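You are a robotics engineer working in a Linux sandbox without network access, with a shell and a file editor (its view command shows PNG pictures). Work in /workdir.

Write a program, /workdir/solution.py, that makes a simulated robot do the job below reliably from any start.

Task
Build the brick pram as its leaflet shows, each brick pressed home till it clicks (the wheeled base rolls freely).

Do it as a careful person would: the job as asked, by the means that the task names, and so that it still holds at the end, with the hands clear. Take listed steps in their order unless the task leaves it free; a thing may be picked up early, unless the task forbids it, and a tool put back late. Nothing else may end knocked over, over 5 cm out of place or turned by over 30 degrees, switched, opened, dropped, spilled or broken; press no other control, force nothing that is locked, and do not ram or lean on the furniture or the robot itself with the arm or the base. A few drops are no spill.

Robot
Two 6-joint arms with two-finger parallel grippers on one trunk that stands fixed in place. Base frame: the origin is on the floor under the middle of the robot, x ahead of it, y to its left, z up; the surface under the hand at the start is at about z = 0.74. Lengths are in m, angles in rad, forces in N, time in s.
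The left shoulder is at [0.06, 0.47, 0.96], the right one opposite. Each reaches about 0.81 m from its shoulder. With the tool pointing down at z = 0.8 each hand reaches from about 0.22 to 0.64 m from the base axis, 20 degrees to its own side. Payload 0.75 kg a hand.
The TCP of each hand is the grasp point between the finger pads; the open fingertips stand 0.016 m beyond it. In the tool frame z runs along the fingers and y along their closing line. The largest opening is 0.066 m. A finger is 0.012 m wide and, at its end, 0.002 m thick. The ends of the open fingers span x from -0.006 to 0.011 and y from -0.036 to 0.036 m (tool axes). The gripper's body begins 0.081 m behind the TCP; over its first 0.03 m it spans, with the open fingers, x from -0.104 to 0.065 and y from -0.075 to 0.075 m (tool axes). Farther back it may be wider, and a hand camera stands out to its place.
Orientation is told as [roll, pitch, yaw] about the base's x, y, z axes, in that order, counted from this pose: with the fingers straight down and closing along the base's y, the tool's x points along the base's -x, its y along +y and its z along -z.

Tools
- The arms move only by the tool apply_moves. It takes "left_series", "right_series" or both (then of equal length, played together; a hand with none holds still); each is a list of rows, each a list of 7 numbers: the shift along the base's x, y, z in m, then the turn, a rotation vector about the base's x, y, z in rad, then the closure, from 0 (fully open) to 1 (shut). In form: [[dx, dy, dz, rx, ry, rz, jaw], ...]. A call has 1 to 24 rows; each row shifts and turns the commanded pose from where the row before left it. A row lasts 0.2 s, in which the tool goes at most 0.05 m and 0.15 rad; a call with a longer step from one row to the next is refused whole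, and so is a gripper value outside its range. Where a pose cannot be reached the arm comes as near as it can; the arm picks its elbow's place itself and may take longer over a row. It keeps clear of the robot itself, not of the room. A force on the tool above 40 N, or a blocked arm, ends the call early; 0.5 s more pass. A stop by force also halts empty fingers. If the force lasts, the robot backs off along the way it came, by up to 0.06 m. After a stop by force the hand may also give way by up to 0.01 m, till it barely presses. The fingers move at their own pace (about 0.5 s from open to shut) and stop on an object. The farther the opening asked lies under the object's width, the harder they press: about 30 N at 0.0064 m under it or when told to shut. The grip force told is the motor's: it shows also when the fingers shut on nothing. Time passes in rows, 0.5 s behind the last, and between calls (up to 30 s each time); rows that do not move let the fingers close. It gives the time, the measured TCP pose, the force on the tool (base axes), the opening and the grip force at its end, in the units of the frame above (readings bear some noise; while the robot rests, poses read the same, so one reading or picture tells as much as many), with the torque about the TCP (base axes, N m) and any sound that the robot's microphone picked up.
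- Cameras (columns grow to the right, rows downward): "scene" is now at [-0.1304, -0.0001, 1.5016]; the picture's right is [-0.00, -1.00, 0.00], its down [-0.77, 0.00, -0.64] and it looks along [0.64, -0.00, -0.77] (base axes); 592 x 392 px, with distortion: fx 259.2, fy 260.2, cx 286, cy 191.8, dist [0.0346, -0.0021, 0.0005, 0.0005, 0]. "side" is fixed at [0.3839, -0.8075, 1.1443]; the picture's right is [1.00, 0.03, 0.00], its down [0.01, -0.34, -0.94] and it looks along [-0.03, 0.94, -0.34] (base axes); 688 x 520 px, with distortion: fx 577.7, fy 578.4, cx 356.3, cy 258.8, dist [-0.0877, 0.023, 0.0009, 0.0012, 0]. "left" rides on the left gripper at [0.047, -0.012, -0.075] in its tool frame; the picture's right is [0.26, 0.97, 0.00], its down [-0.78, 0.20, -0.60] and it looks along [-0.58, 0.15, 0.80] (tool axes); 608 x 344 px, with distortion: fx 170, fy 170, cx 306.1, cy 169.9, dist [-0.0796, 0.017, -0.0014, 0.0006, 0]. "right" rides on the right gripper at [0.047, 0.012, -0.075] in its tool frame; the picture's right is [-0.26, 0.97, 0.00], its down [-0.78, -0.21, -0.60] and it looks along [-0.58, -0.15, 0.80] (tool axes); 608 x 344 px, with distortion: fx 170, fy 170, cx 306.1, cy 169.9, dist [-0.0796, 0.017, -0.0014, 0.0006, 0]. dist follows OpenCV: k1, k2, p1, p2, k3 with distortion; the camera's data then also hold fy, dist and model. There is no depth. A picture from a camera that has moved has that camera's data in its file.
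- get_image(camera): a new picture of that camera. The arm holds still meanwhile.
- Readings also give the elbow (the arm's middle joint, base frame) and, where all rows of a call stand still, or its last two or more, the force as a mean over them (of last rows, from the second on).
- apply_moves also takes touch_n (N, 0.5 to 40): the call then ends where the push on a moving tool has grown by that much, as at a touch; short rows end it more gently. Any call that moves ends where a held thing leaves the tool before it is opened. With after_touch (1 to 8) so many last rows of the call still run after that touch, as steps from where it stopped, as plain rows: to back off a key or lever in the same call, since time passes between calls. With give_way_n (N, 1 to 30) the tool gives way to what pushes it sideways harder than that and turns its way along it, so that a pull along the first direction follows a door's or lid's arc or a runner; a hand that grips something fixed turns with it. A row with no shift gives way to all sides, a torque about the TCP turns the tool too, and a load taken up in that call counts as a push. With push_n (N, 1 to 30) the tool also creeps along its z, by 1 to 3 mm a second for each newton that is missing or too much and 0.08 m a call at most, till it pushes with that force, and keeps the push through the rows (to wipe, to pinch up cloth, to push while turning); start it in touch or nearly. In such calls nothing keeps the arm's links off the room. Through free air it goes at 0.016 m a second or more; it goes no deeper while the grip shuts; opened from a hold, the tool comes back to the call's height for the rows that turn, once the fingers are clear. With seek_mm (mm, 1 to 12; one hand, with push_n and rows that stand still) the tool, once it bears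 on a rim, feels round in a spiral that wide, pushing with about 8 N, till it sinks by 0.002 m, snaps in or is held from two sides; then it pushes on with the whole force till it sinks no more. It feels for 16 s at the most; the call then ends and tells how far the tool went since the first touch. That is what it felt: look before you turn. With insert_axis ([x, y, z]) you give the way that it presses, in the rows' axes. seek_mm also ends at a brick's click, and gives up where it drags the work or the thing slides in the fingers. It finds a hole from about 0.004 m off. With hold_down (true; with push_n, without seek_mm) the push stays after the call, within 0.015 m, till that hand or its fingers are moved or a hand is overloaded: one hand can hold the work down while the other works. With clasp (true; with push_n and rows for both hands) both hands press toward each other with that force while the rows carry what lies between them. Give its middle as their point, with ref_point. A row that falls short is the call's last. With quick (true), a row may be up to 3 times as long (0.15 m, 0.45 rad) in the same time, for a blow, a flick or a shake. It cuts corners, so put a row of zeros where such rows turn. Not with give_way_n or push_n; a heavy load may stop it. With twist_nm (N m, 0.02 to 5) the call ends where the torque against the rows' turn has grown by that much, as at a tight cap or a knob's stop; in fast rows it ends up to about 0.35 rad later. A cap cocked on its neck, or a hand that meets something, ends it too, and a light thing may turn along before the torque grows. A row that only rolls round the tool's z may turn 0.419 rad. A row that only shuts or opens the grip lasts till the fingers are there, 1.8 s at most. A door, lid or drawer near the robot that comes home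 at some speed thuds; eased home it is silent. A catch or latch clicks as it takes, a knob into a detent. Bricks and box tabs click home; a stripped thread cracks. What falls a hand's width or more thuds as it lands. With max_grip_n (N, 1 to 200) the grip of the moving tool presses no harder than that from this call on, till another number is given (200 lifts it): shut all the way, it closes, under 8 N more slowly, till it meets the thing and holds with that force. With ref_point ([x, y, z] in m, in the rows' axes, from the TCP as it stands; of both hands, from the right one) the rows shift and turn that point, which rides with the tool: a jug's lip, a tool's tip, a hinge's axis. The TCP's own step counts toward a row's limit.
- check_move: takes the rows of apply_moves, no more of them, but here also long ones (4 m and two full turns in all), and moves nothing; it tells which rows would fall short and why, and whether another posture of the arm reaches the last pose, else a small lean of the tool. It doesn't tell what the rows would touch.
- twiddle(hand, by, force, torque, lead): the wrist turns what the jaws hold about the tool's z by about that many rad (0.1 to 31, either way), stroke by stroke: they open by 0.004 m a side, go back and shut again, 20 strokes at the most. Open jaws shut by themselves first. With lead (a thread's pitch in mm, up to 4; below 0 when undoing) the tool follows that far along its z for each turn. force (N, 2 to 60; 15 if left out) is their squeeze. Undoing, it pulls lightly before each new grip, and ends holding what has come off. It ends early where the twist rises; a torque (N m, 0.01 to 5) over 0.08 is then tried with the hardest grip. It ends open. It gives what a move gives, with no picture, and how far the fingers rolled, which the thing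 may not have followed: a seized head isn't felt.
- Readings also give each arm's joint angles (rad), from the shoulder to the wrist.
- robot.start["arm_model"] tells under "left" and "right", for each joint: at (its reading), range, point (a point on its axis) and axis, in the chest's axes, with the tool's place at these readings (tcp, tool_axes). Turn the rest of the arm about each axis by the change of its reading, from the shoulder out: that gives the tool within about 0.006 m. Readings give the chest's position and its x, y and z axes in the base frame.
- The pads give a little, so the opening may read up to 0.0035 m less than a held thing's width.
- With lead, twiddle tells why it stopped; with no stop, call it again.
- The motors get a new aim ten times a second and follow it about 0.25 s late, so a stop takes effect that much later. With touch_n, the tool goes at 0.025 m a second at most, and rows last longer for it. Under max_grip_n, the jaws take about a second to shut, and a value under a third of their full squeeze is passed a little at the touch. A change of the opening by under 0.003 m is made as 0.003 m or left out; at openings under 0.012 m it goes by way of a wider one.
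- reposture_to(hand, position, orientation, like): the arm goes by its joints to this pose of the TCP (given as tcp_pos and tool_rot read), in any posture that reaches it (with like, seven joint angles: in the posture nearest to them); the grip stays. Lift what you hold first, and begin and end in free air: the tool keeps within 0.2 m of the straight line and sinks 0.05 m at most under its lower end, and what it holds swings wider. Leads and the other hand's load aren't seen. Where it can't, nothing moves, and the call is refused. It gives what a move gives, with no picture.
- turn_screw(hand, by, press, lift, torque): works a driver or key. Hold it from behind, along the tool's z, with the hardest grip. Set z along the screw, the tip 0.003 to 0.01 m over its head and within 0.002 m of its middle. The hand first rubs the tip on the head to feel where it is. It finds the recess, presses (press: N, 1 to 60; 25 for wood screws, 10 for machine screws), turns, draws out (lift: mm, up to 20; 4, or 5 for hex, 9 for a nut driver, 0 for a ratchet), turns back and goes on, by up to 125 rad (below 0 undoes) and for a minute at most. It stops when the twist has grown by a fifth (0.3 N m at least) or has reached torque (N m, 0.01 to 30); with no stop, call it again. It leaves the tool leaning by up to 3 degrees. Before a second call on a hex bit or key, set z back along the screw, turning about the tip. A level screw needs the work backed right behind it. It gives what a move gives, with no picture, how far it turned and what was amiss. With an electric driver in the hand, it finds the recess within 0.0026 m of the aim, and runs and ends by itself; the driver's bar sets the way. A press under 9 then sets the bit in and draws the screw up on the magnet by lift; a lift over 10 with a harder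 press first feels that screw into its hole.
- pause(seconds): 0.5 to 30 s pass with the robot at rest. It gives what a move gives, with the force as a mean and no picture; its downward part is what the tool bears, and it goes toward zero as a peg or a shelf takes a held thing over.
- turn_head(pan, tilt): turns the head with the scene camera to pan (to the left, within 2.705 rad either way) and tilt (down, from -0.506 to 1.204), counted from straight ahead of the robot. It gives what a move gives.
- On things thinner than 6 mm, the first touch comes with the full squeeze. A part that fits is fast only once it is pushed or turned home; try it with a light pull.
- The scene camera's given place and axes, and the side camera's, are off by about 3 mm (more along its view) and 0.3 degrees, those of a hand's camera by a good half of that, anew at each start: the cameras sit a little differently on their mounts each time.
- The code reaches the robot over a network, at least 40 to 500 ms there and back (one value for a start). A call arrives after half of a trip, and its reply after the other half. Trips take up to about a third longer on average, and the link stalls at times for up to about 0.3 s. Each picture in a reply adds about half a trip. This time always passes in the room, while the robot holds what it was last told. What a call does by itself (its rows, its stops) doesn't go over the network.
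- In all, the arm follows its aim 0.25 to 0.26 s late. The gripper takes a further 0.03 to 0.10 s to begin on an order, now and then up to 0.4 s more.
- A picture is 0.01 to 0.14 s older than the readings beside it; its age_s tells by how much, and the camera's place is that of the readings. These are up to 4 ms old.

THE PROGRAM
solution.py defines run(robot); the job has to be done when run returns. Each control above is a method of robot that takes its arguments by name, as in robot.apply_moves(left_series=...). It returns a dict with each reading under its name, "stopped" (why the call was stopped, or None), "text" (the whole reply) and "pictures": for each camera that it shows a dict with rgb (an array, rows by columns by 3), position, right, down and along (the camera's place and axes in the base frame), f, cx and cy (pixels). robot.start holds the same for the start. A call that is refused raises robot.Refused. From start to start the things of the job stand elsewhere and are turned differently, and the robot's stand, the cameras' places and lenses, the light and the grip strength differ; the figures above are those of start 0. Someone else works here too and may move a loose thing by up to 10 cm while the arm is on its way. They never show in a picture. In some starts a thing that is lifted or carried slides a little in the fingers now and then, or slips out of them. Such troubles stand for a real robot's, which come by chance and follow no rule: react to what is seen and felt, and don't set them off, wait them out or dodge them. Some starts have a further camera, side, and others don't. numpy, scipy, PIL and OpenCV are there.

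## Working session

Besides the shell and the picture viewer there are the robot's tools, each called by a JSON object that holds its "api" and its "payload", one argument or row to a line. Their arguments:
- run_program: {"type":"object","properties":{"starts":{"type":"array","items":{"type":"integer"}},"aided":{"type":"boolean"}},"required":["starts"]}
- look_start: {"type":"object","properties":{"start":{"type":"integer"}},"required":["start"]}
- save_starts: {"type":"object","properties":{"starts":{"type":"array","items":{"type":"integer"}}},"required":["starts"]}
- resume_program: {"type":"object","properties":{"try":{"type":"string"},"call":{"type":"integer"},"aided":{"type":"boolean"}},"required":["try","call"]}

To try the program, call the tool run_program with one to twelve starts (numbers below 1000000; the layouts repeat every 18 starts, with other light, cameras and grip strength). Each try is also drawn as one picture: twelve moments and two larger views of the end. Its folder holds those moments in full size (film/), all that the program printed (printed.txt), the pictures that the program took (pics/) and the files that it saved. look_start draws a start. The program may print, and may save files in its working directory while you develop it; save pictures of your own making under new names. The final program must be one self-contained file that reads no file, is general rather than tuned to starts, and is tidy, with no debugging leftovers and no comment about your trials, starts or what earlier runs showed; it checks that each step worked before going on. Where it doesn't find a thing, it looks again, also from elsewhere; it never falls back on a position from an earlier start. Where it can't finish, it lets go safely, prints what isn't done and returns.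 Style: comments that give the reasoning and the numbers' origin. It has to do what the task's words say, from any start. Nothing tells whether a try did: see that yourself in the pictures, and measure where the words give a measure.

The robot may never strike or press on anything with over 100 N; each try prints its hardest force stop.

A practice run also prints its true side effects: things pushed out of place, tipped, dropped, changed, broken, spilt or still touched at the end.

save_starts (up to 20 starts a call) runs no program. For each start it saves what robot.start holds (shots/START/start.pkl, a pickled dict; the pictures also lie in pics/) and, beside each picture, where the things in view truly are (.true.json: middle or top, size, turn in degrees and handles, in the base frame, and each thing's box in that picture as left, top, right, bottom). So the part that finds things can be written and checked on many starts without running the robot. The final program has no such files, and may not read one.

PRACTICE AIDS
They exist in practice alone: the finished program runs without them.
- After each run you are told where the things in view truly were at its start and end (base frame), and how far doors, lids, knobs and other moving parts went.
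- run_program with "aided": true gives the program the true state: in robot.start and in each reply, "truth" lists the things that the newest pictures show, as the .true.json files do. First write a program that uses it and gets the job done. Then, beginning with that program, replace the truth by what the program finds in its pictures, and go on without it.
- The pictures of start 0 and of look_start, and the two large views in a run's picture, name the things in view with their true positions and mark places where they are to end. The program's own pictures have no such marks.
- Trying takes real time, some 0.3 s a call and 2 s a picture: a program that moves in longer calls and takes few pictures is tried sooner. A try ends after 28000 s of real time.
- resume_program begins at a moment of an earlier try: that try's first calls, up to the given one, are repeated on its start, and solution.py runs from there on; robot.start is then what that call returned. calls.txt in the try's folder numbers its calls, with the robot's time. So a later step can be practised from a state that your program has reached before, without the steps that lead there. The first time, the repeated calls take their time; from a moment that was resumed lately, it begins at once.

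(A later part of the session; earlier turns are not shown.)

```bash
cd /workdir && cat src/c_vision.py src/d_survey.py
```

```text
# ---------------------------------------------------------------------------------------------
# Pictures: colours give a thing's place to some millimetres, edges to a tenth of one.
# ---------------------------------------------------------------------------------------------

def sample(image, pixels):
    flat = pixels.reshape(-1, pixels.shape[-2], 2).astype(np.float32)
    values = cv2.remap(image, flat[..., 0], flat[..., 1], cv2.INTER_LINEAR,
                       borderMode=cv2.BORDER_REPLICATE)
    return values.reshape(*pixels.shape[:-1], -1)


def fill_hull(canvas, pixels, value):
    hull = cv2.convexHull(np.rint(np.clip(pixels, -2000, 2000) * 16).astype(np.int32))
    cv2.fillConvexPoly(canvas, hull, value, shift=4)


def grown(mask, pixels):
    disc = cv2.getStructuringElement(cv2.MORPH_ELLIPSE, (2 * pixels + 1, 2 * pixels + 1))
    return cv2.dilate(mask, disc)


class View:
    """A picture with its camera.  blind is 1 on the pixels that are to be left out; screens are
    the things (shape, pose, margin) that may stand before what is looked for."""

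    def __init__(self, picture):
        self.image = np.asarray(picture["rgb"], np.float32)
        self.size = np.array(self.image.shape[1::-1])
        u, _, v = np.linalg.svd(np.array([picture[k] for k in ("right", "down", "along")]).T)
        self.pose = pose(u @ v, picture["position"])
        self.focal = np.array([picture["f"], picture.get("fy", picture["f"])])
        self.centre = np.array([picture["cx"], picture["cy"]])
        self.distortion = np.array(picture.get("dist", [0] * 5), float)
        self.blind = np.zeros(self.image.shape[:2], np.float32)
        self.smooth = cv2.GaussianBlur(self.image, (0, 0), 0.6)
        self.gradient = [cv2.Sobel(self.smooth, cv2.CV_32F, i, 1 - i) / 8 for i in (1, 0)]
        self.colours, self.screens = {}, []

    def project(self, T, points):
        """The pixels of points that are given in the frame T."""
        seen = apply(inverse(self.pose) @ T, points)
        x, y = np.moveaxis(seen[..., :2] / np.maximum(seen[..., 2:], MM), -1, 0)
        k1, k2, p1, p2, k3 = self.distortion
        r = np.minimum(x * x + y * y, 6.0)      # the lens model holds only inside the picture
        gain = 1 + r * (k1 + r * (k2 + r * k3))
        return np.stack([x * gain + 2 * p1 * x * y + p2 * (r + 2 * x * x),
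                         y * gain + 2 * p2 * x * y + p1 * (r + 2 * y * y)], -1) \
            * self.focal + self.centre

    def on_level(self, pixel, z):
        """The point at the height z that a pixel shows."""
        matrix = pose(np.diag([*self.focal, 1]))[:3, :3]
        matrix[:2, 2] = self.centre
        ray = cv2.undistortPoints(np.array([[pixel]], float), matrix, self.distortion)[0, 0]
        ray = self.pose[:3, :3] @ np.r_[ray, 1]
        return self.pose[:3, 3] + ray * (z - self.pose[2, 3]) / min(ray[2], -0.05)

    def silhouette(self, shape, T):
        mask = np.zeros_like(self.blind)
        for _, corners in shape.patches:
            fill_hull(mask, self.project(T, corners), 1)
        return mask

    def board_colour(self):
        """The colour of the birch board, or None if too little of it is in view."""
        red, green, blue = np.moveaxis(self.smooth + 1, 2, 0)
        birch = ((red > 1.06 * green) & (red < 1.42 * green) & (blue > 0.56 * green)
                 & (blue < 0.86 * green) & (green > 80) & (self.blind == 0))
        if birch.sum() < 1500:
            return None
        pixels = self.smooth[birch]
        unclipped = pixels[pixels[:, 0] <= max(245, np.percentile(pixels[:, 0], 10))]
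        return np.median(unclipped / unclipped[:, 1:2], axis=0) * np.median(pixels[:, 1])

    def sort_colours(self, board):
        """Tells for each pixel, from 0 to 1, how much it is of each colour.  Ratios to the
        board's colour cancel light and colour cast.  On that scale grey lies at red -0.16, blue
        0.27, and each limit lies where a blurred border is half brick and half board."""
        logs = np.log((self.smooth + 10) / (board + 10)).astype(np.float32)
        red, blue, light = logs[..., 0] - logs[..., 1], logs[..., 2] - logs[..., 1], logs.mean(2)
        from_grey, green = np.hypot(red + 0.16, blue - 0.27), -red - blue
        self.colours = {
            "blue": ramp(blue, 0.33, 0.5) * ramp(red, 0.05, -0.08),
            "red": ramp(red, 0.17, 0.43) * ramp(blue, 0.45, 0.35) * ramp(blue, -0.3, -0.15),
            "pink": ramp(red, 0.04, 0.14) * ramp(red, 0.6, 0.45) * ramp(blue, 0.16, 0.3)
            * ramp(light, -0.6, -0.35),
            "yellow": ramp(blue, -0.15, -0.35) * ramp(red, 0.5, 0.35),
            "white": ramp(from_grey, 0.19, 0.11) * ramp(green, 0, -0.06) * ramp(light, -0.5, -0.25),
            "dark": ramp(-light - from_grey, 0.1, 0.35) * ramp(from_grey, 0.55, 0.42)
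            * ramp(green, 0.12, 0.06),
            "board": ramp(np.hypot(red, blue), 0.2, 0.14) * ramp(light, -0.6, -0.4),
            "table": ramp(green, 0.04, 0.08) * ramp(red, -0.12, -0.18) * ramp(light, -0.8, -0.6),
        }


Sighting = namedtuple("Sighting", "pose score fill")


def spot(view, shape, T, yaws, radius):
    """Slides and turns the shape's coloured silhouette over the picture, up to radius from T
    and at T's height.  score: the pixels that fit less those that don't, and less the same colour
    all round it, so that a wide area of that colour scores 0; fill: the score per pixel."""
    middle = apply(T, shape.corners().mean(0))
    pixel = view.project(np.eye(4), middle)
    scale = view.focal[0] / np.linalg.norm(middle - view.pose[:3, 3])
    slide, margin = int(np.ceil(radius * scale)), int(np.ceil(4 * MM * scale))
    half = int(min(np.abs(view.project(T, shape.corners()) - pixel).max() * 1.4, 200)) + margin + 3
    size, corner = 2 * half + 1, np.rint(pixel).astype(int) - half
    window = np.float32([[1, 0, slide - corner[0]], [0, 1, slide - corner[1]]])
    names = list(dict.fromkeys(colour for colour, _ in shape.patches))
    *layers, seen = [cv2.warpAffine(layer * (1 - view.blind), window, (size + 2 * slide,) * 2)
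                     for layer in [view.colours[name] for name in names] + [1]]
    best = None
    for yaw in yaws:
        turned = pose(p=middle) @ pose(turn(Z * yaw)) @ pose(p=-middle) @ T
        eye = apply(inverse(turned), view.pose[:3, 3])
        canvas = np.zeros((3 * size, 3 * size), np.uint8)       # drawn finer, for soft borders
        for colour, corners in sorted(shape.patches,
                                      key=lambda patch: -np.linalg.norm(patch[1].mean(0) - eye)):
            fill_hull(canvas, 3 * (view.project(turned, corners) - corner) + 1,
                      1 + names.index(colour))
        masks = [cv2.resize(np.float32(canvas == 1 + i), (size, size),
                            interpolation=cv2.INTER_AREA) for i in range(len(names))]
        whole = sum(masks)
        ring = grown(whole, margin + 1) - grown(whole, 1)
        masks[0] = masks[0] - 0.5 * ring * masks[0].sum() / max(ring.sum(), 1)
        scores = sum(cv2.matchTemplate(layer, kernel, cv2.TM_CCORR) for layer, kernel
                     in zip(layers + [seen], [2 * mask for mask in masks] + [-whole]))
        _, score, _, (u, v) = cv2.minMaxLoc(scores)
        if best is None or score > best.score:
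            area = max((seen[v:v + size, u:u + size] * whole).sum(), 0.2 * whole.sum(), 1)
            shift = view.on_level(pixel + (u - slide, v - slide), middle[2]) \
                - view.on_level(pixel, middle[2])
            best = Sighting(moved(turned, shift), score, score / area)
    return best


class Outline:
    """The visible edges of a shape at the pose T, two pixels apart, and how they move with T."""

    def __init__(self, view, shape, T):
        eye = apply(inverse(T), view.pose[:3, 3])
        points, tangents, stretches, sorts = shape.edges(
            eye, 2 * np.linalg.norm(eye) / view.focal[0])
        pixels = view.project(T, points)
        free = ((pixels > 3) & (pixels < view.size - 4)).all(1) \
            & (sample(view.blind, pixels)[:, 0] < 0.1)
        for screen, at, margin in view.screens:
            free &= ~screen.hides(apply(inverse(at), view.pose[:3, 3]),
                                  apply(inverse(at) @ T, points), margin)
        along = view.project(T, points + 0.1 * MM * tangents) - pixels
        along /= np.linalg.norm(along, axis=1)[:, None] + 1e-12
        # The two edges of a face that is seen nearly edge-on would both cling to one step in the
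        # picture and hold the pose there, so both are left out.
        lines = np.flatnonzero(sorts == LINE)
        i, j = lines[KDTree(pixels[lines]).query_pairs(2.8, output_type="ndarray")].T
        crowded = (np.abs((along[i] * along[j]).sum(1)) > 0.9) \
            & (np.linalg.norm(np.cross(points[i] - points[j], tangents[i]), axis=1) > 2 * MM)
        free[i[crowded]] = free[j[crowded]] = False
        if free.sum() < 20:
            raise Setback("too little of it is in view")
        points, self.pixels, self.sorts = points[free], pixels[free], sorts[free]
        self.stretches = np.unique(stretches[free], return_inverse=True)[1]
        self.tangents = along[free]
        self.normals = self.tangents[:, ::-1] * (-1, 1)
        self.motion = np.stack([view.project(nudged(T, 1e-5 * change), points) - self.pixels
                                for change in np.eye(6)], 2) / 1e-5
        self.motion_across = np.einsum("ni,nik->nk", self.normals, self.motion)
        members = np.float32(self.stretches == np.arange(self.stretches.max() + 1)[:, None])
        self.counts = members.sum(1)
        self.mean = members / self.counts[:, None]      # averages over each stretch
        self.stretch_sorts = np.rint(self.mean @ self.sorts)

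    def contrast(self, view, chosen, shifts):
        """The step in colour across the chosen stretches, at each of the shifts of their
        points.  The mean over a stretch keeps faint edges and loses the grain."""
        points = chosen[self.stretches]
        at = self.pixels[points, None] + (shifts if shifts.ndim == 2 else shifts[points])
        steps = sum(sample(view.gradient[i], at) * self.normals[points, i, None, None]
                    for i in (0, 1))
        means = self.mean[chosen][:, points] @ steps.reshape(len(steps), -1)
        return np.linalg.norm(means.reshape(len(means), -1, 3), axis=2)


def search(view, shape, T, guess, sigma, reach=14):
    """The pose, up to reach pixels from T, at which the edges have most contrast.  Random poses
    are scored on tables of contrast that are blurred less and less, and the best are varied."""
    outline = Outline(view, shape, T)
    sides = np.isin(outline.stretch_sorts, (LINE, CURVE))
    holes = outline.stretch_sorts == STUD_HOLE
    if not sides.any():
        raise Setback("none of its sides is in view")
    steps = np.arange(-reach, reach + 0.1, 0.5)
    contrast = outline.contrast(view, sides, steps[:, None] * outline.normals[:, None])
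    contrast = np.maximum(0, contrast - 0.8 * gaussian_filter1d(contrast, 4, mode="nearest"))
    side_table = contrast / (contrast + 2.5) * outline.counts[sides, None]
    side_motion = outline.mean[sides] @ outline.motion_across
    if holes.any():
        grid = np.stack(np.meshgrid(steps[::2], steps[::2]), -1)
        contrast = outline.contrast(view, holes, grid.reshape(-1, 2))
        hole_table = (contrast / (contrast + 10) * outline.counts[holes, None]).reshape(
            -1, *grid.shape[:2])
        hole_motion = np.einsum("gn,nik->gik", outline.mean[holes], outline.motion)
    expected = offset(T, guess)
    stiffness = (side_motion.T * outline.counts[sides]) @ side_motion / outline.counts[sides].sum()
    random = np.random.default_rng(0)
    changes = expected + random.normal(size=(6000, 6)) * sigma
    for blur, keep in ((2, 150), (1.6, 100), (1.3, 60), (1, 40), (0.8, 20), (0.6, 10), (0.4, 3)):
        table = gaussian_filter1d(side_table, 2 * blur)
        i = np.clip(np.rint((changes @ side_motion.T + reach) * 2), 0, 4 * reach).astype(int)
        scores = table[np.arange(len(table)), i].sum(1)
        scores -= (((changes - expected) / sigma) ** 2).sum(1)
        if holes.any():
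            table = gaussian_filter1d(gaussian_filter1d(hole_table, blur, 1), blur, 2)
            i = np.rint(np.einsum("dk,gik->dgi", changes, hole_motion) + reach)
            i = np.clip(i, 0, 2 * reach).astype(int)
            scores += table[np.arange(len(table)), i[..., 1], i[..., 0]].sum(1)
        best = changes[np.argsort(-scores)[:keep]]
        scatter = np.linalg.cholesky(np.linalg.inv(stiffness / (0.45 * blur) ** 2
                                                   + np.diag(4 / sigma ** 2)))
        changes = np.vstack([best, best[random.integers(keep, size=2000)]
                             + random.normal(size=(2000, 6)) @ scatter.T])
    return nudged(T, best[0])


def refine(view, shape, T, guess, sigma):
    """Pulls the edges onto the nearest steps in colour, to a fraction of a pixel.  Bright areas
    spread a little into dark ones; that bleed is fitted too, or it would falsify the distance."""
    prior, bleed = np.diag(1 / np.r_[sigma, 1] ** 2), 0.0
    for reach in (2.5, 1.5, 1.5):
        outline = Outline(view, shape, T)
        steps = np.arange(-reach - 1.5, reach + 1.6, 0.5)
        across = outline.pixels[:, None] + steps[:, None] * outline.normals[:, None]
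        profile = sum(sample(view.image, across + i * outline.tangents[:, None])
                      for i in (-1, 0, 1)) / 3
        rise = (profile[:, 3:] + profile[:, 2:-1] - profile[:, 1:-2] - profile[:, :-3]) / 2
        slope, sign = np.linalg.norm(rise, axis=2), np.tanh(rise[:, 1:-1].sum(2) / 20)
        before, here, after = slope[:, :-2], slope[:, 1:-1], slope[:, 2:]
        peaks = (steps[1:-4] + steps[4:-1]) / 2 \
            + 0.25 * (before - after) / np.minimum(before - 2 * here + after, -1e-6)
        strength = ((here >= before) & (here > after)) * here ** 2 / (here ** 2 + 12 ** 2)
        trust = np.array([0.4, 1, 1, 0.3])[outline.sorts]
        change = np.zeros(6)
        for width in reach * np.array([0.6, 0.45, 0.33, 0.33]):
            miss = (peaks - bleed * sign - (outline.motion_across @ change)[:, None]) / width
            weights = strength * np.exp(-0.5 * np.minimum(miss ** 2, 50))
            total = weights.sum(1) + 1e-9
            motion = np.c_[outline.motion_across, (weights * sign).sum(1) / total]
            weighted = motion.T * np.minimum(total, 1) * trust / max(1, 2 * width) ** 2
            *change, bleed = np.linalg.solve(
                weighted @ motion + prior,
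                weighted @ ((weights * peaks).sum(1) / total) + prior @ np.r_[offset(T, guess), 0])
        T = nudged(T, change)
    return T


def support(view, shape, T):
    """For each point on the shape's sides and stud holes, from 0 to 1, whether the picture has
    an edge there.  On a true edge the contrast is about three times that beside it."""
    outline = Outline(view, shape, T)
    steps = np.arange(-3, 3.1, 0.5)
    contrast = outline.contrast(view, outline.counts > 0, steps[:, None] * outline.normals[:, None])
    on = contrast[:, np.abs(steps) < 0.6].max(1)
    beside = contrast[:, np.abs(steps) > 1.4].mean(1)
    clear = np.array([2.1, 2.1, 2.6, 1.7])[outline.stretch_sorts.astype(int)]
    found = ramp(on / (beside + 1) / clear, 0.55, 1)
    return found[outline.stretches[outline.sorts != STUD_RIM]]


def locate(view, shape, guess, sigma):
    T = search(view, shape, guess, guess, sigma)
    if sigma[0] > 2.5 * MM:     # after a long step the edges' motion has to be reckoned anew
        T = search(view, shape, T, guess, sigma)
    return refine(view, shape, T, guess, sigma)


# ---------------------------------------------------------------------------------------------
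# The table as the scene camera sees it
# ---------------------------------------------------------------------------------------------

TABLE_Z = 0.74                  # as the task gives it
BOARD_Z = TABLE_Z + 9 * MM      # the board on which the set is laid out
# The part of the table that the arms reach, beyond the robot's own platform (x from, x to, y).
REACH_NEAR, REACH_FAR, REACH_WIDE = 0.19, 0.74, 0.70
PLATFORM_Z = 0.85
CLEAR_Z = BOARD_Z + 0.16        # with its TCP this high a hand passes over the finished pram


class Item:
    """A loose brick.  inspected: a hand camera has seen which one it is and how it lies.
    riding: it lies on the pram."""

    def __init__(self, kind, T, inspected=False, riding=False):
        self.kind, self.pose, self.inspected, self.riding = kind, T, inspected, riding
        self.shape = SHAPES[kind]

    def middle(self):
        return apply(self.pose, Z * self.kind.height / 2)

    def upright(self):
        return self.pose[2, 2] > 0.9


class Table:
    def __init__(self):
        self.board = None               # its corners (x, y)
        self.built = []                 # the slots that are filled
        self.pram = pram_shape([])
        self.pram_pose = None
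        self.items = []
        self.doubtful = None            # a slot whose brick may have been left on the pram
        self.rider = None               # that brick's pose on the pram, if it lies there loose
        self.phantoms = []              # items that a hand camera did not find

    def inside_board(self, point):
        """The point's distance from the board's edge; below 0 beside the board."""
        return cv2.pointPolygonTest(self.board, (float(point[0]), float(point[1])), True)

    def level(self, point):
        return BOARD_Z if self.inside_board(point) > 0 else TABLE_Z

    def missing(self):
        return [slot for line in LEAFLET for slot in line if slot not in self.built]

    def fill(self, slot):
        print(f"Fitted the {slot}.")
        self.built.append(slot)
        self.pram = pram_shape(self.built)
        self.doubtful, self.phantoms = None, []

    def pram_shapes(self):
        """What the pram may look like."""
        return [self.pram] + ([pram_shape(self.built + [self.doubtful])] if self.doubtful else [])

    def survey(self, view):
        self._limit(view, REACH_FAR)
        colour = view.board_colour()
        if colour is None:
            raise Setback("the board is not in view")
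        view.sort_colours(colour)
        self._find_board(view)
        self._limit(view, self.board[:, 0].max() + 0.02)    # the leaflet lies behind the board
        top = np.vstack([self._patch(view, "table", 0.15), self._patch(view, "board")])
        view.blind[:] = 1
        fill_hull(view.blind, top, 0)
        self._find_pram(view)
        taken = grown(view.silhouette(self.pram, self.pram_pose), 1) + grown(view.blind, 1)
        view.blind[:] = 0
        for phantom in self.phantoms:
            view.colours[phantom.kind.colour] *= 1 - view.silhouette(phantom.shape, phantom.pose)
        known, self.items = self.items, []
        for colour in ("blue", "red", "pink", "yellow", "white", "dark"):
            if colour == "dark":    # the blurred border of a blue brick is dark grey too
                taken += sum(grown(view.silhouette(item.shape, item.pose), 2)
                             for item in self.items if item.kind.colour == "blue")
            view.colours[colour] *= taken == 0
            self._find_bricks(view, colour, known)

    @staticmethod
    def _limit(view, far):
        corners = [(x, y * REACH_WIDE, TABLE_Z) for x in (REACH_NEAR, far) for y in (-1, 0, 1)]
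        view.blind[:] = 1
        fill_hull(view.blind, view.project(np.eye(4), np.array(corners)), 0)

    @staticmethod
    def _patch(view, colour, share=1):
        """The border of a colour's largest patch, and of those with this share of its size."""
        mask = np.uint8(view.colours[colour] * (1 - view.blind) > 0.5)
        mask = cv2.morphologyEx(mask, cv2.MORPH_OPEN, np.ones((3, 3), np.uint8))
        _, labels = cv2.connectedComponents(grown(mask, 2))
        sizes = np.bincount(labels[mask > 0], minlength=1)
        if sizes.max() < 1000:
            raise Setback(f"the {colour} is not in view")
        large = np.isin(labels, np.flatnonzero(sizes >= share * sizes.max()))
        return cv2.convexHull(cv2.findNonZero(mask * large))[:, 0]

    def _find_board(self, view):
        border = self._patch(view, "board")
        points = np.float32([view.on_level(pixel, BOARD_Z)[:2] for pixel in border])
        self.board = cv2.boxPoints(cv2.minAreaRect(points))

    def _find_pram(self, view):
        if self.pram_pose is None:
            self.pram_pose = pose(p=(*self.board.mean(0), BOARD_Z + DECK_HEIGHT))
        # The bare base looks the same from both ends; its end next to the robot gets the hood.
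        widest, sightings = 180 if len(self.built) > 3 else 80, []
        for shape in self.pram_shapes():
            sighting = Sighting(self.pram_pose, 0, 0)
            for yaws, radius in (([0], 0.3), (range(-widest, widest + 1, 10), 0.03),
                                 (range(-6, 7, 2), 0.01)):
                sighting = spot(view, shape, sighting.pose, np.array(yaws) * DEG, radius)
            sightings.append(sighting)
        best = max(sightings, key=lambda sighting: sighting.score)
        if best.fill < (0 if self.doubtful else 0.3):
            raise Setback("the pram is not in view")
        self.pram_pose = best.pose

    def _patch_fits(self, view, pixel, kinds):
        """How well each kind of brick explains the patch round a pixel."""
        fits = {}
        for kind in dict.fromkeys(kinds):
            point = view.on_level(pixel, BOARD_Z + BRICK / 2)
            point = view.on_level(pixel, self.level(point) + kind.height / 2)
            sighting = Sighting(pose(p=point - Z * kind.height / 2), 0, 0)
            span = 360 // len(symmetries(kind))
            for yaws, radius in ((range(0, span, 15), 0.02), (range(-9, 10, 3), 0.004)):
                sighting = spot(view, SHAPES[kind], sighting.pose, np.array(yaws) * DEG, radius)
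            fits[kind] = sighting
        return fits

    def _find_bricks(self, view, colour, known):
        """Peels a colour's patches off the picture, the largest first, and then deals the
        missing bricks out to them so that they fit best on the whole."""
        kinds = [slot.kind for slot in self.missing() if slot.kind.colour == colour]
        places = []
        for _ in range(len(kinds) + 6 if kinds else 0):
            patches = np.uint8(cv2.blur(view.colours[colour], (3, 3)) > 0.4)
            count, labels, stats, _ = cv2.connectedComponentsWithStats(patches)
            if count < 2:
                break
            patch = labels == 1 + stats[1:, cv2.CC_STAT_AREA].argmax()
            fits = self._patch_fits(view, np.argwhere(patch).mean(0)[::-1], kinds)
            kind = max(fits, key=lambda kind: fits[kind].score)
            covered = grown(view.silhouette(SHAPES[kind], fits[kind].pose), 2)
            if fits[kind].fill > -0.3 and covered[patch].any():
                places.append(fits)
            else:
                covered = grown(np.float32(patch), 1)
            view.colours[colour] *= 1 - covered
        choices = [[Item(kind, fits[kind].pose) for kind in kinds] for fits in places]
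        scores = np.array([[fits[kind].score for kind in kinds] for fits in places])
        # What a hand camera saw from close by holds as long as the brick stays in its place.
        for old, i, j in itertools.product(known, range(len(places)), range(len(kinds))):
            if (old.inspected and old.kind == kinds[j]
                    and np.linalg.norm((old.middle() - choices[i][j].middle())[:2]) < 9 * MM):
                choices[i][j], scores[i, j] = old, 1000
        if places:
            pairs = zip(*linear_sum_assignment(scores, maximize=True))
            self.items += [choices[i][j] for i, j in pairs]
```

```bash
cd /workdir && cat tmp/dev.py && cat tmp/att.py && cat tmp/wrap_normal.py && ls runs/036_start16 | head -20 && head -c 1500 runs/036_start16/calls.txt
```

```text
"""dev wrapper: logging around pram.py"""
import sys,pickle,time,traceback,builtins
sys.path.insert(0,'/workdir'); sys.path.insert(0,'/workdir/tmp')
import numpy as np, pram
from pram import *
np.set_printoptions(precision=2,suppress=True,linewidth=220)
LOG=[]; TR=None; CNT=dict(move=0,pic=0,calls=0); STATE={}
def tr(*a): builtins.print(*a,file=TR,flush=True)
def f6(d): return ' '.join('%6.2f'%x for x in np.r_[d[:3]*1e3,d[3:]/DEG])
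class Rob:
    def __init__(s,r): s.r=r; s.start=r.start; s.Refused=r.Refused
    def __getattr__(s,n):
        f=getattr(s.r,n)
        def g(**k):
            r=f(**k); CNT['calls']+=1
            if n=='get_image':
                if r.get('heard') or r['text']!='taken': tr('     !!PIC',CNT['calls'],r['text'][:100])
                CNT['pic']+=1; STATE['pic']=r['pictures'][k['camera']]; STATE['truth']=r.get('truth'); STATE['cam']=k['camera']
            else:
                CNT['move']+=1
                ex=[l for l in r['text'].split('\n') if l.strip() and not l.startswith(('left_','right_','chest','head','clock','stops so far','left joints','right joints'))]
                if ex: tr('     !!',CNT['calls'],n,ex)
            STATE['clock']=r.get('clock',STATE.get('clock'))
            return r
        return g
def wrap(cls,name,pre=None,post=None):
    f=getattr(cls,name)
    def g(*a,**k):
        if pre: pre(*a,**k)
        r=f(*a,**k)
        if post: post(r,*a,**k)
        return r
    setattr(cls,name,g)
def keyof(shape):
    for k,v in SHAPES.items():
        if v is shape: return k.name
    return 'pram' if shape.patches else 'fingers'
_loc=pram.locate
def locate(view,shape,guess,sigma,*a,**k):
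    T=_loc(view,shape,guess,sigma,*a,**k)
    STATE['sup_'+('pram' if keyof(shape)=='pram' else 'brick')]=sup=support(view,shape,T).mean() if shape.patches else 0
    LOG.append(('loc',dict(sup=sup,call=CNT['calls'],cam=STATE['cam'],key=keyof(shape),built=[(x.kind.name,x.pose) for x in STATE['B'].table.built],guess=guess,sigma=sigma,T=T,vpose=view.pose,screens=[(keyof(a),b,c) for a,b,c in view.screens],width=STATE.get('w'),tool=STATE.get('tool'))))
    return T
pram.locate=locate
def prelook(h): STATE['w']=h.width; STATE['tool']=h.tool
def postlook(v,h): LOG.append(('look',dict(call=CNT['calls'],side=h.side,angles=h.angles,aim=h.aim,read=h.read_pose,lean=h.lean,bias=h.bias,mount=h.mount,width=h.width,truth=STATE['truth'])))
wrap(Hand,'look',prelook,postlook)
wrap(Hand,'register',post=lambda r,h,seen,exp,level=True,axes=0:LOG.append(('reg',dict(call=CNT['calls'],side=h.side,angles=h.angles,aim=h.aim,read=h.read_pose,lean=h.lean,bias=h.bias,level=level,T=r,phase=STATE.get('phase')))))
wrap(Hand,'_calibrate',post=lambda r,h,v:tr('   mount',h.side,f6(h.mount_errors[-1])))
def ptrim(h,miss,resp,tol): STATE['q']=h.angles
_step=Arm.step
def step(h,c):
    q=h.angles; _step(h,c); LOG.append(('step',dict(call=CNT['calls'],side=h.side,want=c,got=h.angles-q,learnt=h.learnt.copy(),J=h.jacobian))); tr('       step',' '.join('%5.1f/%5.1f'%(a*1e3,b*1e3) if a else '     .     ' for a,b in zip(c,h.angles-q)))
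Arm.step=step
wrap(Hand,'sink',pre=lambda h,g,c,d:tr('       sink %.1f'%(d*1e3)))
wrap(Arm,'push',post=lambda r,h,s,f,*a,**k:tr('       push',f,'read %.1f'%h.force,'drift %.1f %.1f %.1f'%tuple((h.read_pose[:3,3]-s[:3,3])*1e3)))
wrap(Arm,'urge',post=lambda r,h,j,a:tr('       urge',j,'%.1f'%(a*1e3)))
def psight(r,p,height,again=True):
    if again: tr('    %d pick'%CNT['calls'],f6(offset(p.goal(),p.hand.tool@p.tips)),' lean %.1f %.1f'%tuple(rotvec(p.hand.lean)[:2]/DEG),'sup %.2f'%STATE['sup_pram' if keyof(p.shape)=='pram' else 'sup_brick'])
wrap(Approach,'sight',post=psight)
wrap(Approach,'come_near',post=lambda r,p:tr('    %d near'%CNT['calls'],'entry %.1f'%(p.grip.entry*1e3),'level',p.level,' lean',rotvec(p.hand.lean)/DEG,'bias',p.hand.bias*1e3))
def truthline():
    T=STATE['truth'] or []; b=[t for t in T if 'base' in t['name']]
    return ' T '+' '.join('%d/%d'%(round(t['foot_top_z'][0]*1e3),t['tilt']) for t in T if 'base' in t['name'] or ('yellow' in t['name'] or 'black' in t['name']) and t['centre'][2]>0.81) if any('yellow' in t['name'] and t['centre'][2]>0.81 for t in T) else ''
def plook(r,f,*a,**k): LOG.append(('gap',dict(call=CNT['calls'],slot=(f.slot.kind.name,f.slot.pose),square=f.square,gap=f.gap(),clicks=f.hand.clicks,load=f.hand.load(),side=f.hand.side))); tr('    %d gap '%CNT['calls'],f6(f.gap()),'load %4.1f'%f.hand.load(),' held',f6(offset(inverse(f.grip.tool),f.hand.held)),' tip %.1f %.1f'%tuple(rotvec(f.pram_pose[:3,:3])[:2]/DEG),truthline(),'sup %.2f %.2f'%(STATE['sup_brick'],STATE['sup_pram']))
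wrap(Fitting,'look',post=plook); wrap(Fitting,'come_near',post=plook)
for _n in ('line_up','slide','lift','press'): wrap(Fitting,_n,post=lambda r,f,_n=_n:tr('   ',_n,'->',r))
wrap(Fitting,'touch',post=lambda r,f:r or tr('    touch tipped'))
wrap(Review,'find_brick',post=lambda r,f:tr('   %d find_brick'%CNT['calls'],None if r is None else f6(offset(np.eye(4),r))))
wrap(Fitting,'run',pre=lambda f:STATE.update(phase='fit')); wrap(Pickup,'run',pre=lambda f:STATE.update(phase='pick'))
def pplan(B,plan):
    T=plan.goal@plan.grip.tool
    tr('== call %d real %.0fs: %s %s -> %s tilt %d camside %s stretch %d'%(CNT['calls'],time.time()-STATE['t0'],plan.hand.side,getattr(plan.item,'kind',BASE).name,plan.slot and plan.slot.pose[:3,3]*1e3,round(plan.grip.tilt/DEG),T[:2,0].round(1),plan.hand.stretch(T)*1e3))
wrap(Builder,'carry_out',pre=pplan)
def psurvey(r,B):
    t=B.table; pickle.dump((LOG,),open('log.pkl','wb'))
    pickle.dump(dict(built=[(i,j) for i,l in enumerate(LEAFLET) for j,x in enumerate(l) if x in t.built],pram_pose=t.pram_pose,doubt=[(i,j) for i,l in enumerate(LEAFLET) for j,x in enumerate(l) if x is t.doubtful],hands=[{k:getattr(h,k) for k in('lean','bias','aim','mount','mount_errors','learnt','closure','board_colour')} for h in B.hands]),open('state_%d.pkl'%CNT['calls'],'wb'))
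    if STATE['truth']:
        import tsurvey; tr('  survey',CNT['calls'],tsurvey.check(t,STATE['truth']))
    else: tr('  survey',CNT['calls'],len(t.items),'/',len(t.missing()),t.pram_pose[:2,3]*1e3)
wrap(Builder,'survey',post=psurvey)
def run(robot,stop_after=99,max_setbacks=None,resume=None,tilts=None,doubt=None):
    global TR
    TR=open('trace.txt','w'); STATE['t0']=time.time(); STATE['truth']=None
    if max_setbacks: pram.MOST_SETBACKS=max_setbacks
    def pr(*a):
        tr('>>',*a)
        if not str(a[0]).startswith('Fitted'): builtins.print(CNT['calls'],*a)
    pram.print=pr
    B=STATE['B']=Builder(Rob(robot))
    if tilts:
        rnd=np.random.default_rng(int(abs(robot.start['left_tcp_pos'][0])*1e4))
        def retilt(p):
            t=list(pram.TILTS); x=rnd.choice(tilts)*DEG; t.sort(key=lambda a:abs(a-x)); pram.TILTS[:]=t
        wrap(Planner,'next_plan',pre=retilt)
    if resume=='auto':
        import glob; resume=None; c=robot.start.get('clock',0); best=0.8
        for f in glob.glob('/workdir/runs/*/state_*.pkl') if c>1 else []:
            n=int(f.split('_')[-1][:-4]); R=f.rsplit('/',1)[0]
            try: l=[l for l in open(R+'/calls.txt') if l.split()[0]==str(n)][0]
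            except Exception: continue
            if abs(float(l.split()[1])-c)<best: best=abs(float(l.split()[1])-c); resume=f
        builtins.print('resume',resume and resume[13:])
    if resume:
        S=pickle.load(open(resume,'rb')); CNT['calls']=int(resume.split('_')[-1][:-4])
        for i,j in S['built']: B.table.fill(LEAFLET[i][j])
        B.table.pram_pose=S['pram_pose']
        for i,j in doubt or S.get('doubt',[]): B.table.doubtful=LEAFLET[i][j]
        for h,d in zip(B.hands,S['hands']): h.__dict__.update(d)
    class Done(Exception): pass
    def chk(b):
        if len(b.table.built)>=stop_after: raise Done
    wrap(Builder,'survey',pre=chk)
    try: B.run()
    except Done: pass
    except Exception: tr(traceback.format_exc()); builtins.print(traceback.format_exc()[-250:])
    finally:
        pickle.dump((LOG,),open('log.pkl','wb')); builtins.print('built',len(B.table.built),CNT,'%.0fs'%(time.time()-STATE['t0']))

def hover(robot):
    """hover over every item and keep what inspect would get"""
    global TR
    TR=open('trace.txt','w'); STATE['t0']=time.time(); STATE['truth']=None
    B=STATE['B']=Builder(Rob(robot)); B.robot.turn_head(pan=0.0,tilt=0.98); B.survey(); out=[]; truth0=STATE['truth']; scene=STATE['pic']
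    t=B.table; rnd=np.random.default_rng(int(abs(robot.start['left_tcp_pos'][0])*1e4))
    for item in list(t.items):
        slots=[s for s in t.missing() if s.kind==item.kind]
        keep=t.pram_pose; plan=None
        P=[Plan(B.planner._cost(h,item.kind,g._replace(tool=same@g.tool),item.pose,item.pose),h,item,g._replace(tool=same@g.tool),item.pose,slots[0]) for h in B.hands for g in slot_grips(slots[0]) for same in symmetries(item.kind)]
        P=[p._replace(cost=p.cost+rnd.random()*0.12) for p in P if p.cost is not None]
        plan=B.planner._first_sound(P)
        if plan is None: builtins.print('no plan',item.kind.name); continue
        pk=Pickup(t,plan); h=plan.hand
        near=pk.goal(pk.grip.entry+0.03)@inverse(pk.tips)
        try:
            if not h.parked: h.rise(0.04)
            h.travel(moved(near,Z*0.03),near); v=h.look()
        except Setback as e: builtins.print(e); continue
        out.append(dict(pic=STATE['pic'],vpose=v.pose,tool=h.tool,width=h.width,board_colour=h.board_colour,kind=item.kind.name,pose=item.pose,board=t.board,level=pk.level,truth=STATE['truth'],truth0=truth0,tilt=plan.grip.tilt,side=h.side))
    pickle.dump((scene,out),open('hover.pkl','wb'))
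"""one line per attempt: att.py 028s0 [from to]"""
import sys,re,glob
for a in [x for x in sys.argv[1:] if not x.isdigit() or len(x)==3 and x[0]=='0']:
  for R in sorted(glob.glob('runs/'+(a.replace('s','_start') if 's' in a else a+'_*'))):
    nums=[int(x) for x in sys.argv[2:] if x.isdigit() and not (len(x)==3 and x[0]=='0')]
    lo,hi=(nums+[0,99999])[:2] if nums else (0,99999)
    print('--',R); c=0; mode=None; out=''; nl=0
    for l in open(R+'/trace.txt'):
        w=l.split()
        if not w: continue
        if w[0]=='==':
            c=int(w[2]); 
            if out and lo<=c<=hi+300: print(out)
            out=''; mode='line'; nl=0
            if lo<=c<=hi: print('==',c,' '.join(w[5:]).replace('camside','').replace('stretch','')[:70])
        if len(w)>2 and w[1] in('gap','pick'): c=int(w[0])
        if not lo<=c<=hi: continue
        if len(w)>2 and w[1]=='gap':
            g=[float(x) for x in w[2:8]]; ld=float(w[9])
            if mode=='line': nl+=1
            elif mode=='touch': out='  %d n%d x%.2f r%.1f p%.1f w%.1f y/z/N:'%(c,nl,g[0],g[3],g[4],g[5])+' %.1f/%.1f/%.0f'%(g[1],g[2],ld); mode='slide'; nl=0
            elif mode=='slide': out+=' %.1f/%.1f/%.0f'%(g[1],g[2],ld); last=g
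            elif mode=='press': out+=' %.1f'%g[2]; last=g
        if w[0]=='line_up' and w[2]=='True': mode='touch'
        if w[0]=='slide':
            if w[2]=='True': mode='press'; out+=' IN(x%.2f) press'%last[0]
            else: mode='lift'
        if w[0]=='lift': out+=' lift' if w[2]=='True' else ' STUCK'; mode='line' if w[2]=='True' else 'press'
        if w[0]=='!!' and 'heard' in l: out+=' '+l.split('heard: ')[1].split("'")[0].upper()
        if w[0]=='press': out+=' '+w[2]+' end(%.2f %.2f)'%tuple(last[:2]); mode='lift'
        if w[0]=='lift' and w[2]=='True' or w[0]=='press' and w[2]=='True': print(out); out=''
        if w[0]=='>>' and 'Setback' in l: print(out,l.strip()[-45:]); out=''
import sys; sys.path.insert(0,'/workdir/tmp')
import dev
def run(robot): dev.run(robot,stop_after=99,max_setbacks=4,resume='auto')
calls.txt
film
film.png
log.pkl
pics
printed.txt
solution.py
state_1067.pkl
state_1130.pkl
state_1195.pkl
state_1235.pkl
state_1256.pkl
state_1330.pkl
state_1623.pkl
state_172.pkl
state_1756.pkl
state_296.pkl
state_323.pkl
state_358.pkl
state_436.pkl
1 1.4 s turn_head
2 3.9 s apply_moves
3 5.1 s reposture_to
4 8.3 s apply_moves
5 9.5 s reposture_to
6 9.9 s get_image
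7 16.6 s apply_moves
8 18.0 s apply_moves
9 18.4 s get_image
10 20.3 s apply_moves
11 20.7 s get_image
12 22.3 s apply_moves
13 23.8 s apply_moves
14 25.2 s apply_moves
15 26.4 s apply_moves
16 27.5 s apply_moves
17 28.0 s get_image
18 29.7 s apply_moves
19 31.2 s apply_moves
20 32.8 s apply_moves
21 33.9 s apply_moves
22 35.1 s apply_moves
23 35.5 s get_image
24 37.2 s apply_moves
25 37.7 s get_image
26 39.6 s apply_moves
27 40.1 s get_image
28 42.4 s apply_moves
29 44.0 s apply_moves
30 46.3 s apply_moves
31 47.8 s apply_moves
32 49.4 s apply_moves
33 50.8 s apply_moves
34 52.2 s apply_moves
35 53.4 s apply_moves
36 54.6 s apply_moves
37 55.8 s apply_moves
38 57.0 s apply_moves
39 58.2 s apply_moves
40 59.6 s apply_moves
41 61.5 s apply_moves
42 63.3 s apply_moves
43 65.4 s apply_moves
44 71.2 s apply_moves
45 72.4 s reposture_to
46 72.8 s get_image
47 77.9 s apply_moves
48 78.4 s get_image
49 81.1 s apply_moves
50 81.6 s get_image
51 83.2 s apply_moves
52 83.7 s get_image
53 85.9 s apply_moves
54 88.6 s apply_moves
55 89.0 s get_image
56 90.8 s apply_moves
57 92.1 s apply_moves
58 92.5 s get_image
59 94.8 s apply_moves
60 96.3 s apply_moves
61 96.8 s get_image
62 101.3 s apply_moves
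63 101.8 s get_image
64 103.8 s apply_moves
65 104.3 s get_image
66 106.0 s apply_moves
67 106.5 s get_image
68 108.2 s apply_moves
69 108.7 s get_image
70 111.0 s apply_moves
7
```

```bash
cd /workdir && for s in 2 7 9 11 13 16; do tail -1 runs/036_start$s/printed.txt; tail -1 runs/036_start$s/calls.txt; ls runs/036_start$s/pics | wc -l; done; python3 tmp/att.py 036s16 | cut -c1-220; grep -c . runs/036_start16/trace.txt
```

```text
built 12 {'move': 1047, 'pic': 425, 'calls': 1472} 3327s
1472 1557.1 s get_image
858
built 10 {'move': 1579, 'pic': 539, 'calls': 2118} 4392s
2118 2280.5 s reposture_to
1086
built 2 {'move': 509, 'pic': 182, 'calls': 691} 1457s
691 667.9 s get_image
372
built 2 {'move': 1022, 'pic': 306, 'calls': 1328} 2625s
1328 1352.9 s reposture_to
620
built 3 {'move': 560, 'pic': 242, 'calls': 802} 2153s
802 992.1 s reposture_to
492
built 13 {'move': 1410, 'pic': 564, 'calls': 1974} 5864s
1974 2830.2 s get_image
1136
-- runs/036_start16
== 6 left wheeled base -> None tilt 20  [0.9 0. ]  503
== 46 left white 2x4 -> [0. 0. 0.] tilt 20  [ 0.1 -0.9]  487
  71 n4 x0.82 r0.4 p0.1 w0.2 y/z/N: 1.3/5.2/3 0.4/5.2/2 -0.6/5.1/2 -1.6/5.1/2 lift
  149 n11 x0.73 r0.4 p0.9 w0.1 y/z/N: 0.9/5.1/3 0.1/4.9/2 -0.2/4.0/1 IN(x-0.10) press 3.7 3.6 3.4 1.0 0.8 CLICK 0.7 True end(-0.11 -0.09)
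== 172 left blue 2x4 -> [32. 0. 0.] tilt 20  [0.9 0. ]  515
  226 n10 x0.40 r-0.4 p-0.3 w0.4 y/z/N: 1.2/4.8/3 1.1/4.7/3 0.8/4.3/3 IN(x0.40) press 4.5 4.4 4.2 4.3 4.3 4.2 4.1 False end(0.34 0.94) lift
  267 n3 x0.29 r-0.8 p-1.3 w0.6 y/z/N: 2.9/5.0/4 2.5/4.6/4 2.1/4.2/3 1.0/4.2/4 -0.2/2.8/-0 IN(x0.20) press 2.5 2.4 2.4 2.1 1.3 -0.2 -0.2 True end(0.05 -0.23)
== 296 left wheeled base -> [32. 0. 0.] tilt 20  [0.9 0.1]  517
 CLICK
== 323 left wheeled base -> None tilt 20  [0.9 0. ]  508
== 358 right blue 2x4 -> [-32. 0. 0.] tilt 20  [0.9 0.1]  519
  404 n6 x-0.06 r0.5 p-0.2 w0.6 y/z/N: 1.4/3.9/3 0.2/3.5/3 0.1/3.5/3 -0.0/3.6/3 -0.2/3.3/3 IN(x0.68) press 2.7 1.9 1.8 1.6 0.3 -0.4 -0.5 -0.8 True end(0.63 0.18)
== 436 left wheeled base -> [-32. 0. 0.] tilt 20  [0.9 0.1]  514
 CLICK
== 462 left pink 2x2 plate -> [32. 0. 19.2] tilt 20  [0.9 0.1]  531
  497 n6 x-0.14 r0.8 p0.2 w1.0 y/z/N: 0.9/5.0/3 -0.1/3.7/0 IN(x-0.01) press 3.3 2.2 1.3 1.4 1.3 1.2 0.7 True end(0.25 -0.01)
== 520 left wheeled base -> [32. 0. 19.2] tilt 20  [0.9 0.1]  539
 CLICK
== 544 left white 2x2 -> [ 0. 0. 19.2] tilt 20  [0.9 0.1]  524
  590 n8 x0.45 r0.3 p-1.7 w0.3 y/z/N: 1.3/5.1/3 0.0/4.1/2 IN(x0.39) press 3.6 1.2 0.7 CLICK 0.7 True end(0.71 0.22)
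== 607 right blue 1x4 -> [ 16. -24. 19.2] tilt 12  [-0.1 1. ]  553
  654 n8 x0.79 r1.0 p0.3 w0.1 y/z/N: -2.3/4.0/4 -2.3/4.0/4 -2.3/4.0/4 -1.4/4.0/4 0.0/4.1/4 0.1/4.1/4 IN(x0.92) press 4.0 4.0 4.0 3.9 4.0 4.0 3.9 False end(0.74 -0.28) lift
  789 n19 x-0.28 r1.8 p0.8 w-0.6 y/z/N: -2.7/4.0/2 -2.6/4.0/2 -1.5/4.1/2 -0.1/3.2/1 IN(x-0.05) press 2.7 0.4 CLICK 0.3 True end(0.03 0.23)
== 808 right blue 1x4 -> [16. 24. 19.2] tilt -26  [ 0.1 -0.9]  542
  842 n6 x0.13 r-1.0 p0.3 w0.1 y/z/N: 2.2/4.2/3 2.0/4.1/3 1.9/4.1/3 -0.3/3.1/2 IN(x-0.20) press 1.1 CLICK 0.1 True end(-0.17 -0.38)
== 859 right red 2x4 -> [-32. 0. 19.2] tilt 20  [0.9 0.1]  522
  894 n5 x-0.89 r-0.2 p-0.9 w-0.0 y/z/N: 2.1/4.1/4 lift
  980 n14 x-0.92 r-0.3 p-0.0 w0.3 y/z/N: 1.4/4.2/4 lift
  989 n1 x-0.36 r-0.3 p-0.6 w0.2 y/z/N: 2.8/3.9/4 2.8/3.9/3 2.0/4.0/3 1.1/3.9/3 -1.3/3.9/3 lift
  1041 n6 x0.37 r-0.3 p-0.8 w0.6 y/z/N: 1.4/3.9/4 1.5/3.8/3 0.0/2.6/2 IN(x0.84) press 2.5 2.0 1.4 -0.2 -0.5 -0.6 CLICK -1.1 True end(0.71 0.02)
== 1067 left red 2x4 -> [-32. 0. 38.4] tilt 20  [0.9 0.2]  530
  1109 n5 x0.64 r-0.1 p-0.6 w0.3 y/z/N: 2.9/3.4/3 2.0/3.3/3 0.9/3.2/3 -0.1/2.2/2 IN(x0.54) press 1.9 1.9 1.7 CLICK -0.8 True end(0.43 -0.06)
== 1130 right red slope -> [-32. 0. 57.6] tilt 20  [0.9 0.1]  537
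  1173 n6 x-0.22 r0.2 p-0.4 w0.3 y/z/N: 1.4/3.3/4 1.3/3.1/4 1.3/2.8/4 -0.0/2.1/4 IN(x-0.07) press 1.9 1.5 -0.8 CLICK -1.1 True end(-0.10 -0.04)
== 1195 left yellow round -> [40. 24. 38.4] tilt 12  [ 0.1 -1. ]  532
  1222 n4 x0.40 r1.0 p0.1 w2.1 y/z/N: 1.5/4.2/3 -0.1/2.5/1 IN(x-0.39) press 2.3 0.0 True end(-0.32 -0.10)
== 1235 left wheeled base -> [40. 24. 38.4] tilt 12  [ 0.2 -1. ]  517
 CLICK
== 1256 right yellow round -> [ 40. -24. 38.4] tilt -26  [ 0.1 -0.9]  544
  1315 n10 x0.19 r-0.2 p-0.4 w-1.4 y/z/N: -2.0/4.4/2 -1.1/4.4/2 -0.9/4.3/2 0.3/0.4/-0 IN(x0.04) press CLICK 0.1 True end(0.17 0.37)
== 1330 left yellow 1x4 -> [40. 0. 57.6] tilt 20  [ 0.2 -0.9]  514
  1362 n5 x1.28 r0.3 p0.8 w0.2 y/z/N: 1.7/5.7/3 lift
  1456 n15 x0.76 r-0.1 p0.8 w0.2 y/z/N: 1.0/5.1/2 0.2/4.7/2 0.0/4.6/2 -0.4/4.7/2 -1.4/4.7/2 lift
  1476 n1 x1.14 r0.1 p0.5 w0.5 y/z/N: 0.7/4.8/3 lift
  1486 n1 x1.34 r0.1 p0.8 w0.3 y/z/N: 0.0/4.8/2 lift
  1497 n1 x0.16 r-0.0 p0.8 w0.3 y/z/N: 0.7/5.4/3 0.4/4.5/3 IN(x0.08) press 4.5 -2.7 False end(-1.31 2.29) lift
  1590 n13 x0.76 r0.3 p0.5 w0.2 y/z/N: 0.5/5.0/3 0.5/4.9/3 -0.2/4.8/3 -0.3/4.8/3 -0.3/4.4/3 IN(x0.48) press 4.8 4.5 4.4 False end(0.34 -0.52) lift
 step 9: the brick does not go onto its studs.
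== 1623 left yellow 1x4 -> [40. 0. 57.6] tilt 20  [ 0.1 -0.9]  514
  1649 n4 x0.59 r0.5 p-0.4 w0.1 y/z/N: 1.4/5.0/3 1.1/4.8/3 -0.8/4.7/3 lift
  1711 n9 x0.42 r0.9 p0.3 w0.4 y/z/N: 0.8/5.1/2 -1.5/4.9/2 lift
  1739 n4 x-0.28 r0.1 p0.4 w-0.3 y/z/N: 0.1/3.7/2 -0.3/3.4/2 -0.4/3.2/2 IN(x-0.32) press 3.0 1.4 CLICK 0.5 True end(-0.09 -0.21)
== 1756 left black 1x4 plate -> [40. 0. 76.8] tilt 20  [ 0.1 -0.9]  509
  1782 n4 x0.89 r0.2 p-0.6 w0.5 y/z/N: 1.3/4.6/3 -0.2/4.3/2 -0.7/4.3/2 lift
  1795 n1 x1.64 r0.2 p-1.2 w0.6 y/z/N: 1.4/4.4/2 lift
  1810 n2 x0.94 r-0.1 p-0.1 w0.4 y/z/N: 2.1/4.5/2 0.3/4.4/1 -0.5/4.4/2 -0.8/4.2/1 lift
  1842 n4 x0.33 r0.2 p-0.3 w-0.2 y/z/N: 0.0/3.8/3 0.1/3.3/2 IN(x0.14) press 3.4 3.1 POP -7.0 False end(0.87 0.18) POP, POP lift
  1899 n6 x0.67 r0.3 p-0.5 w0.1 y/z/N: -0.1/4.2/2 -0.4/3.8/1 -0.7/3.7/1 IN(x0.87) press 3.8 -4.4 False end(8.95 -1.44) POP, CLICK lift
1828
```

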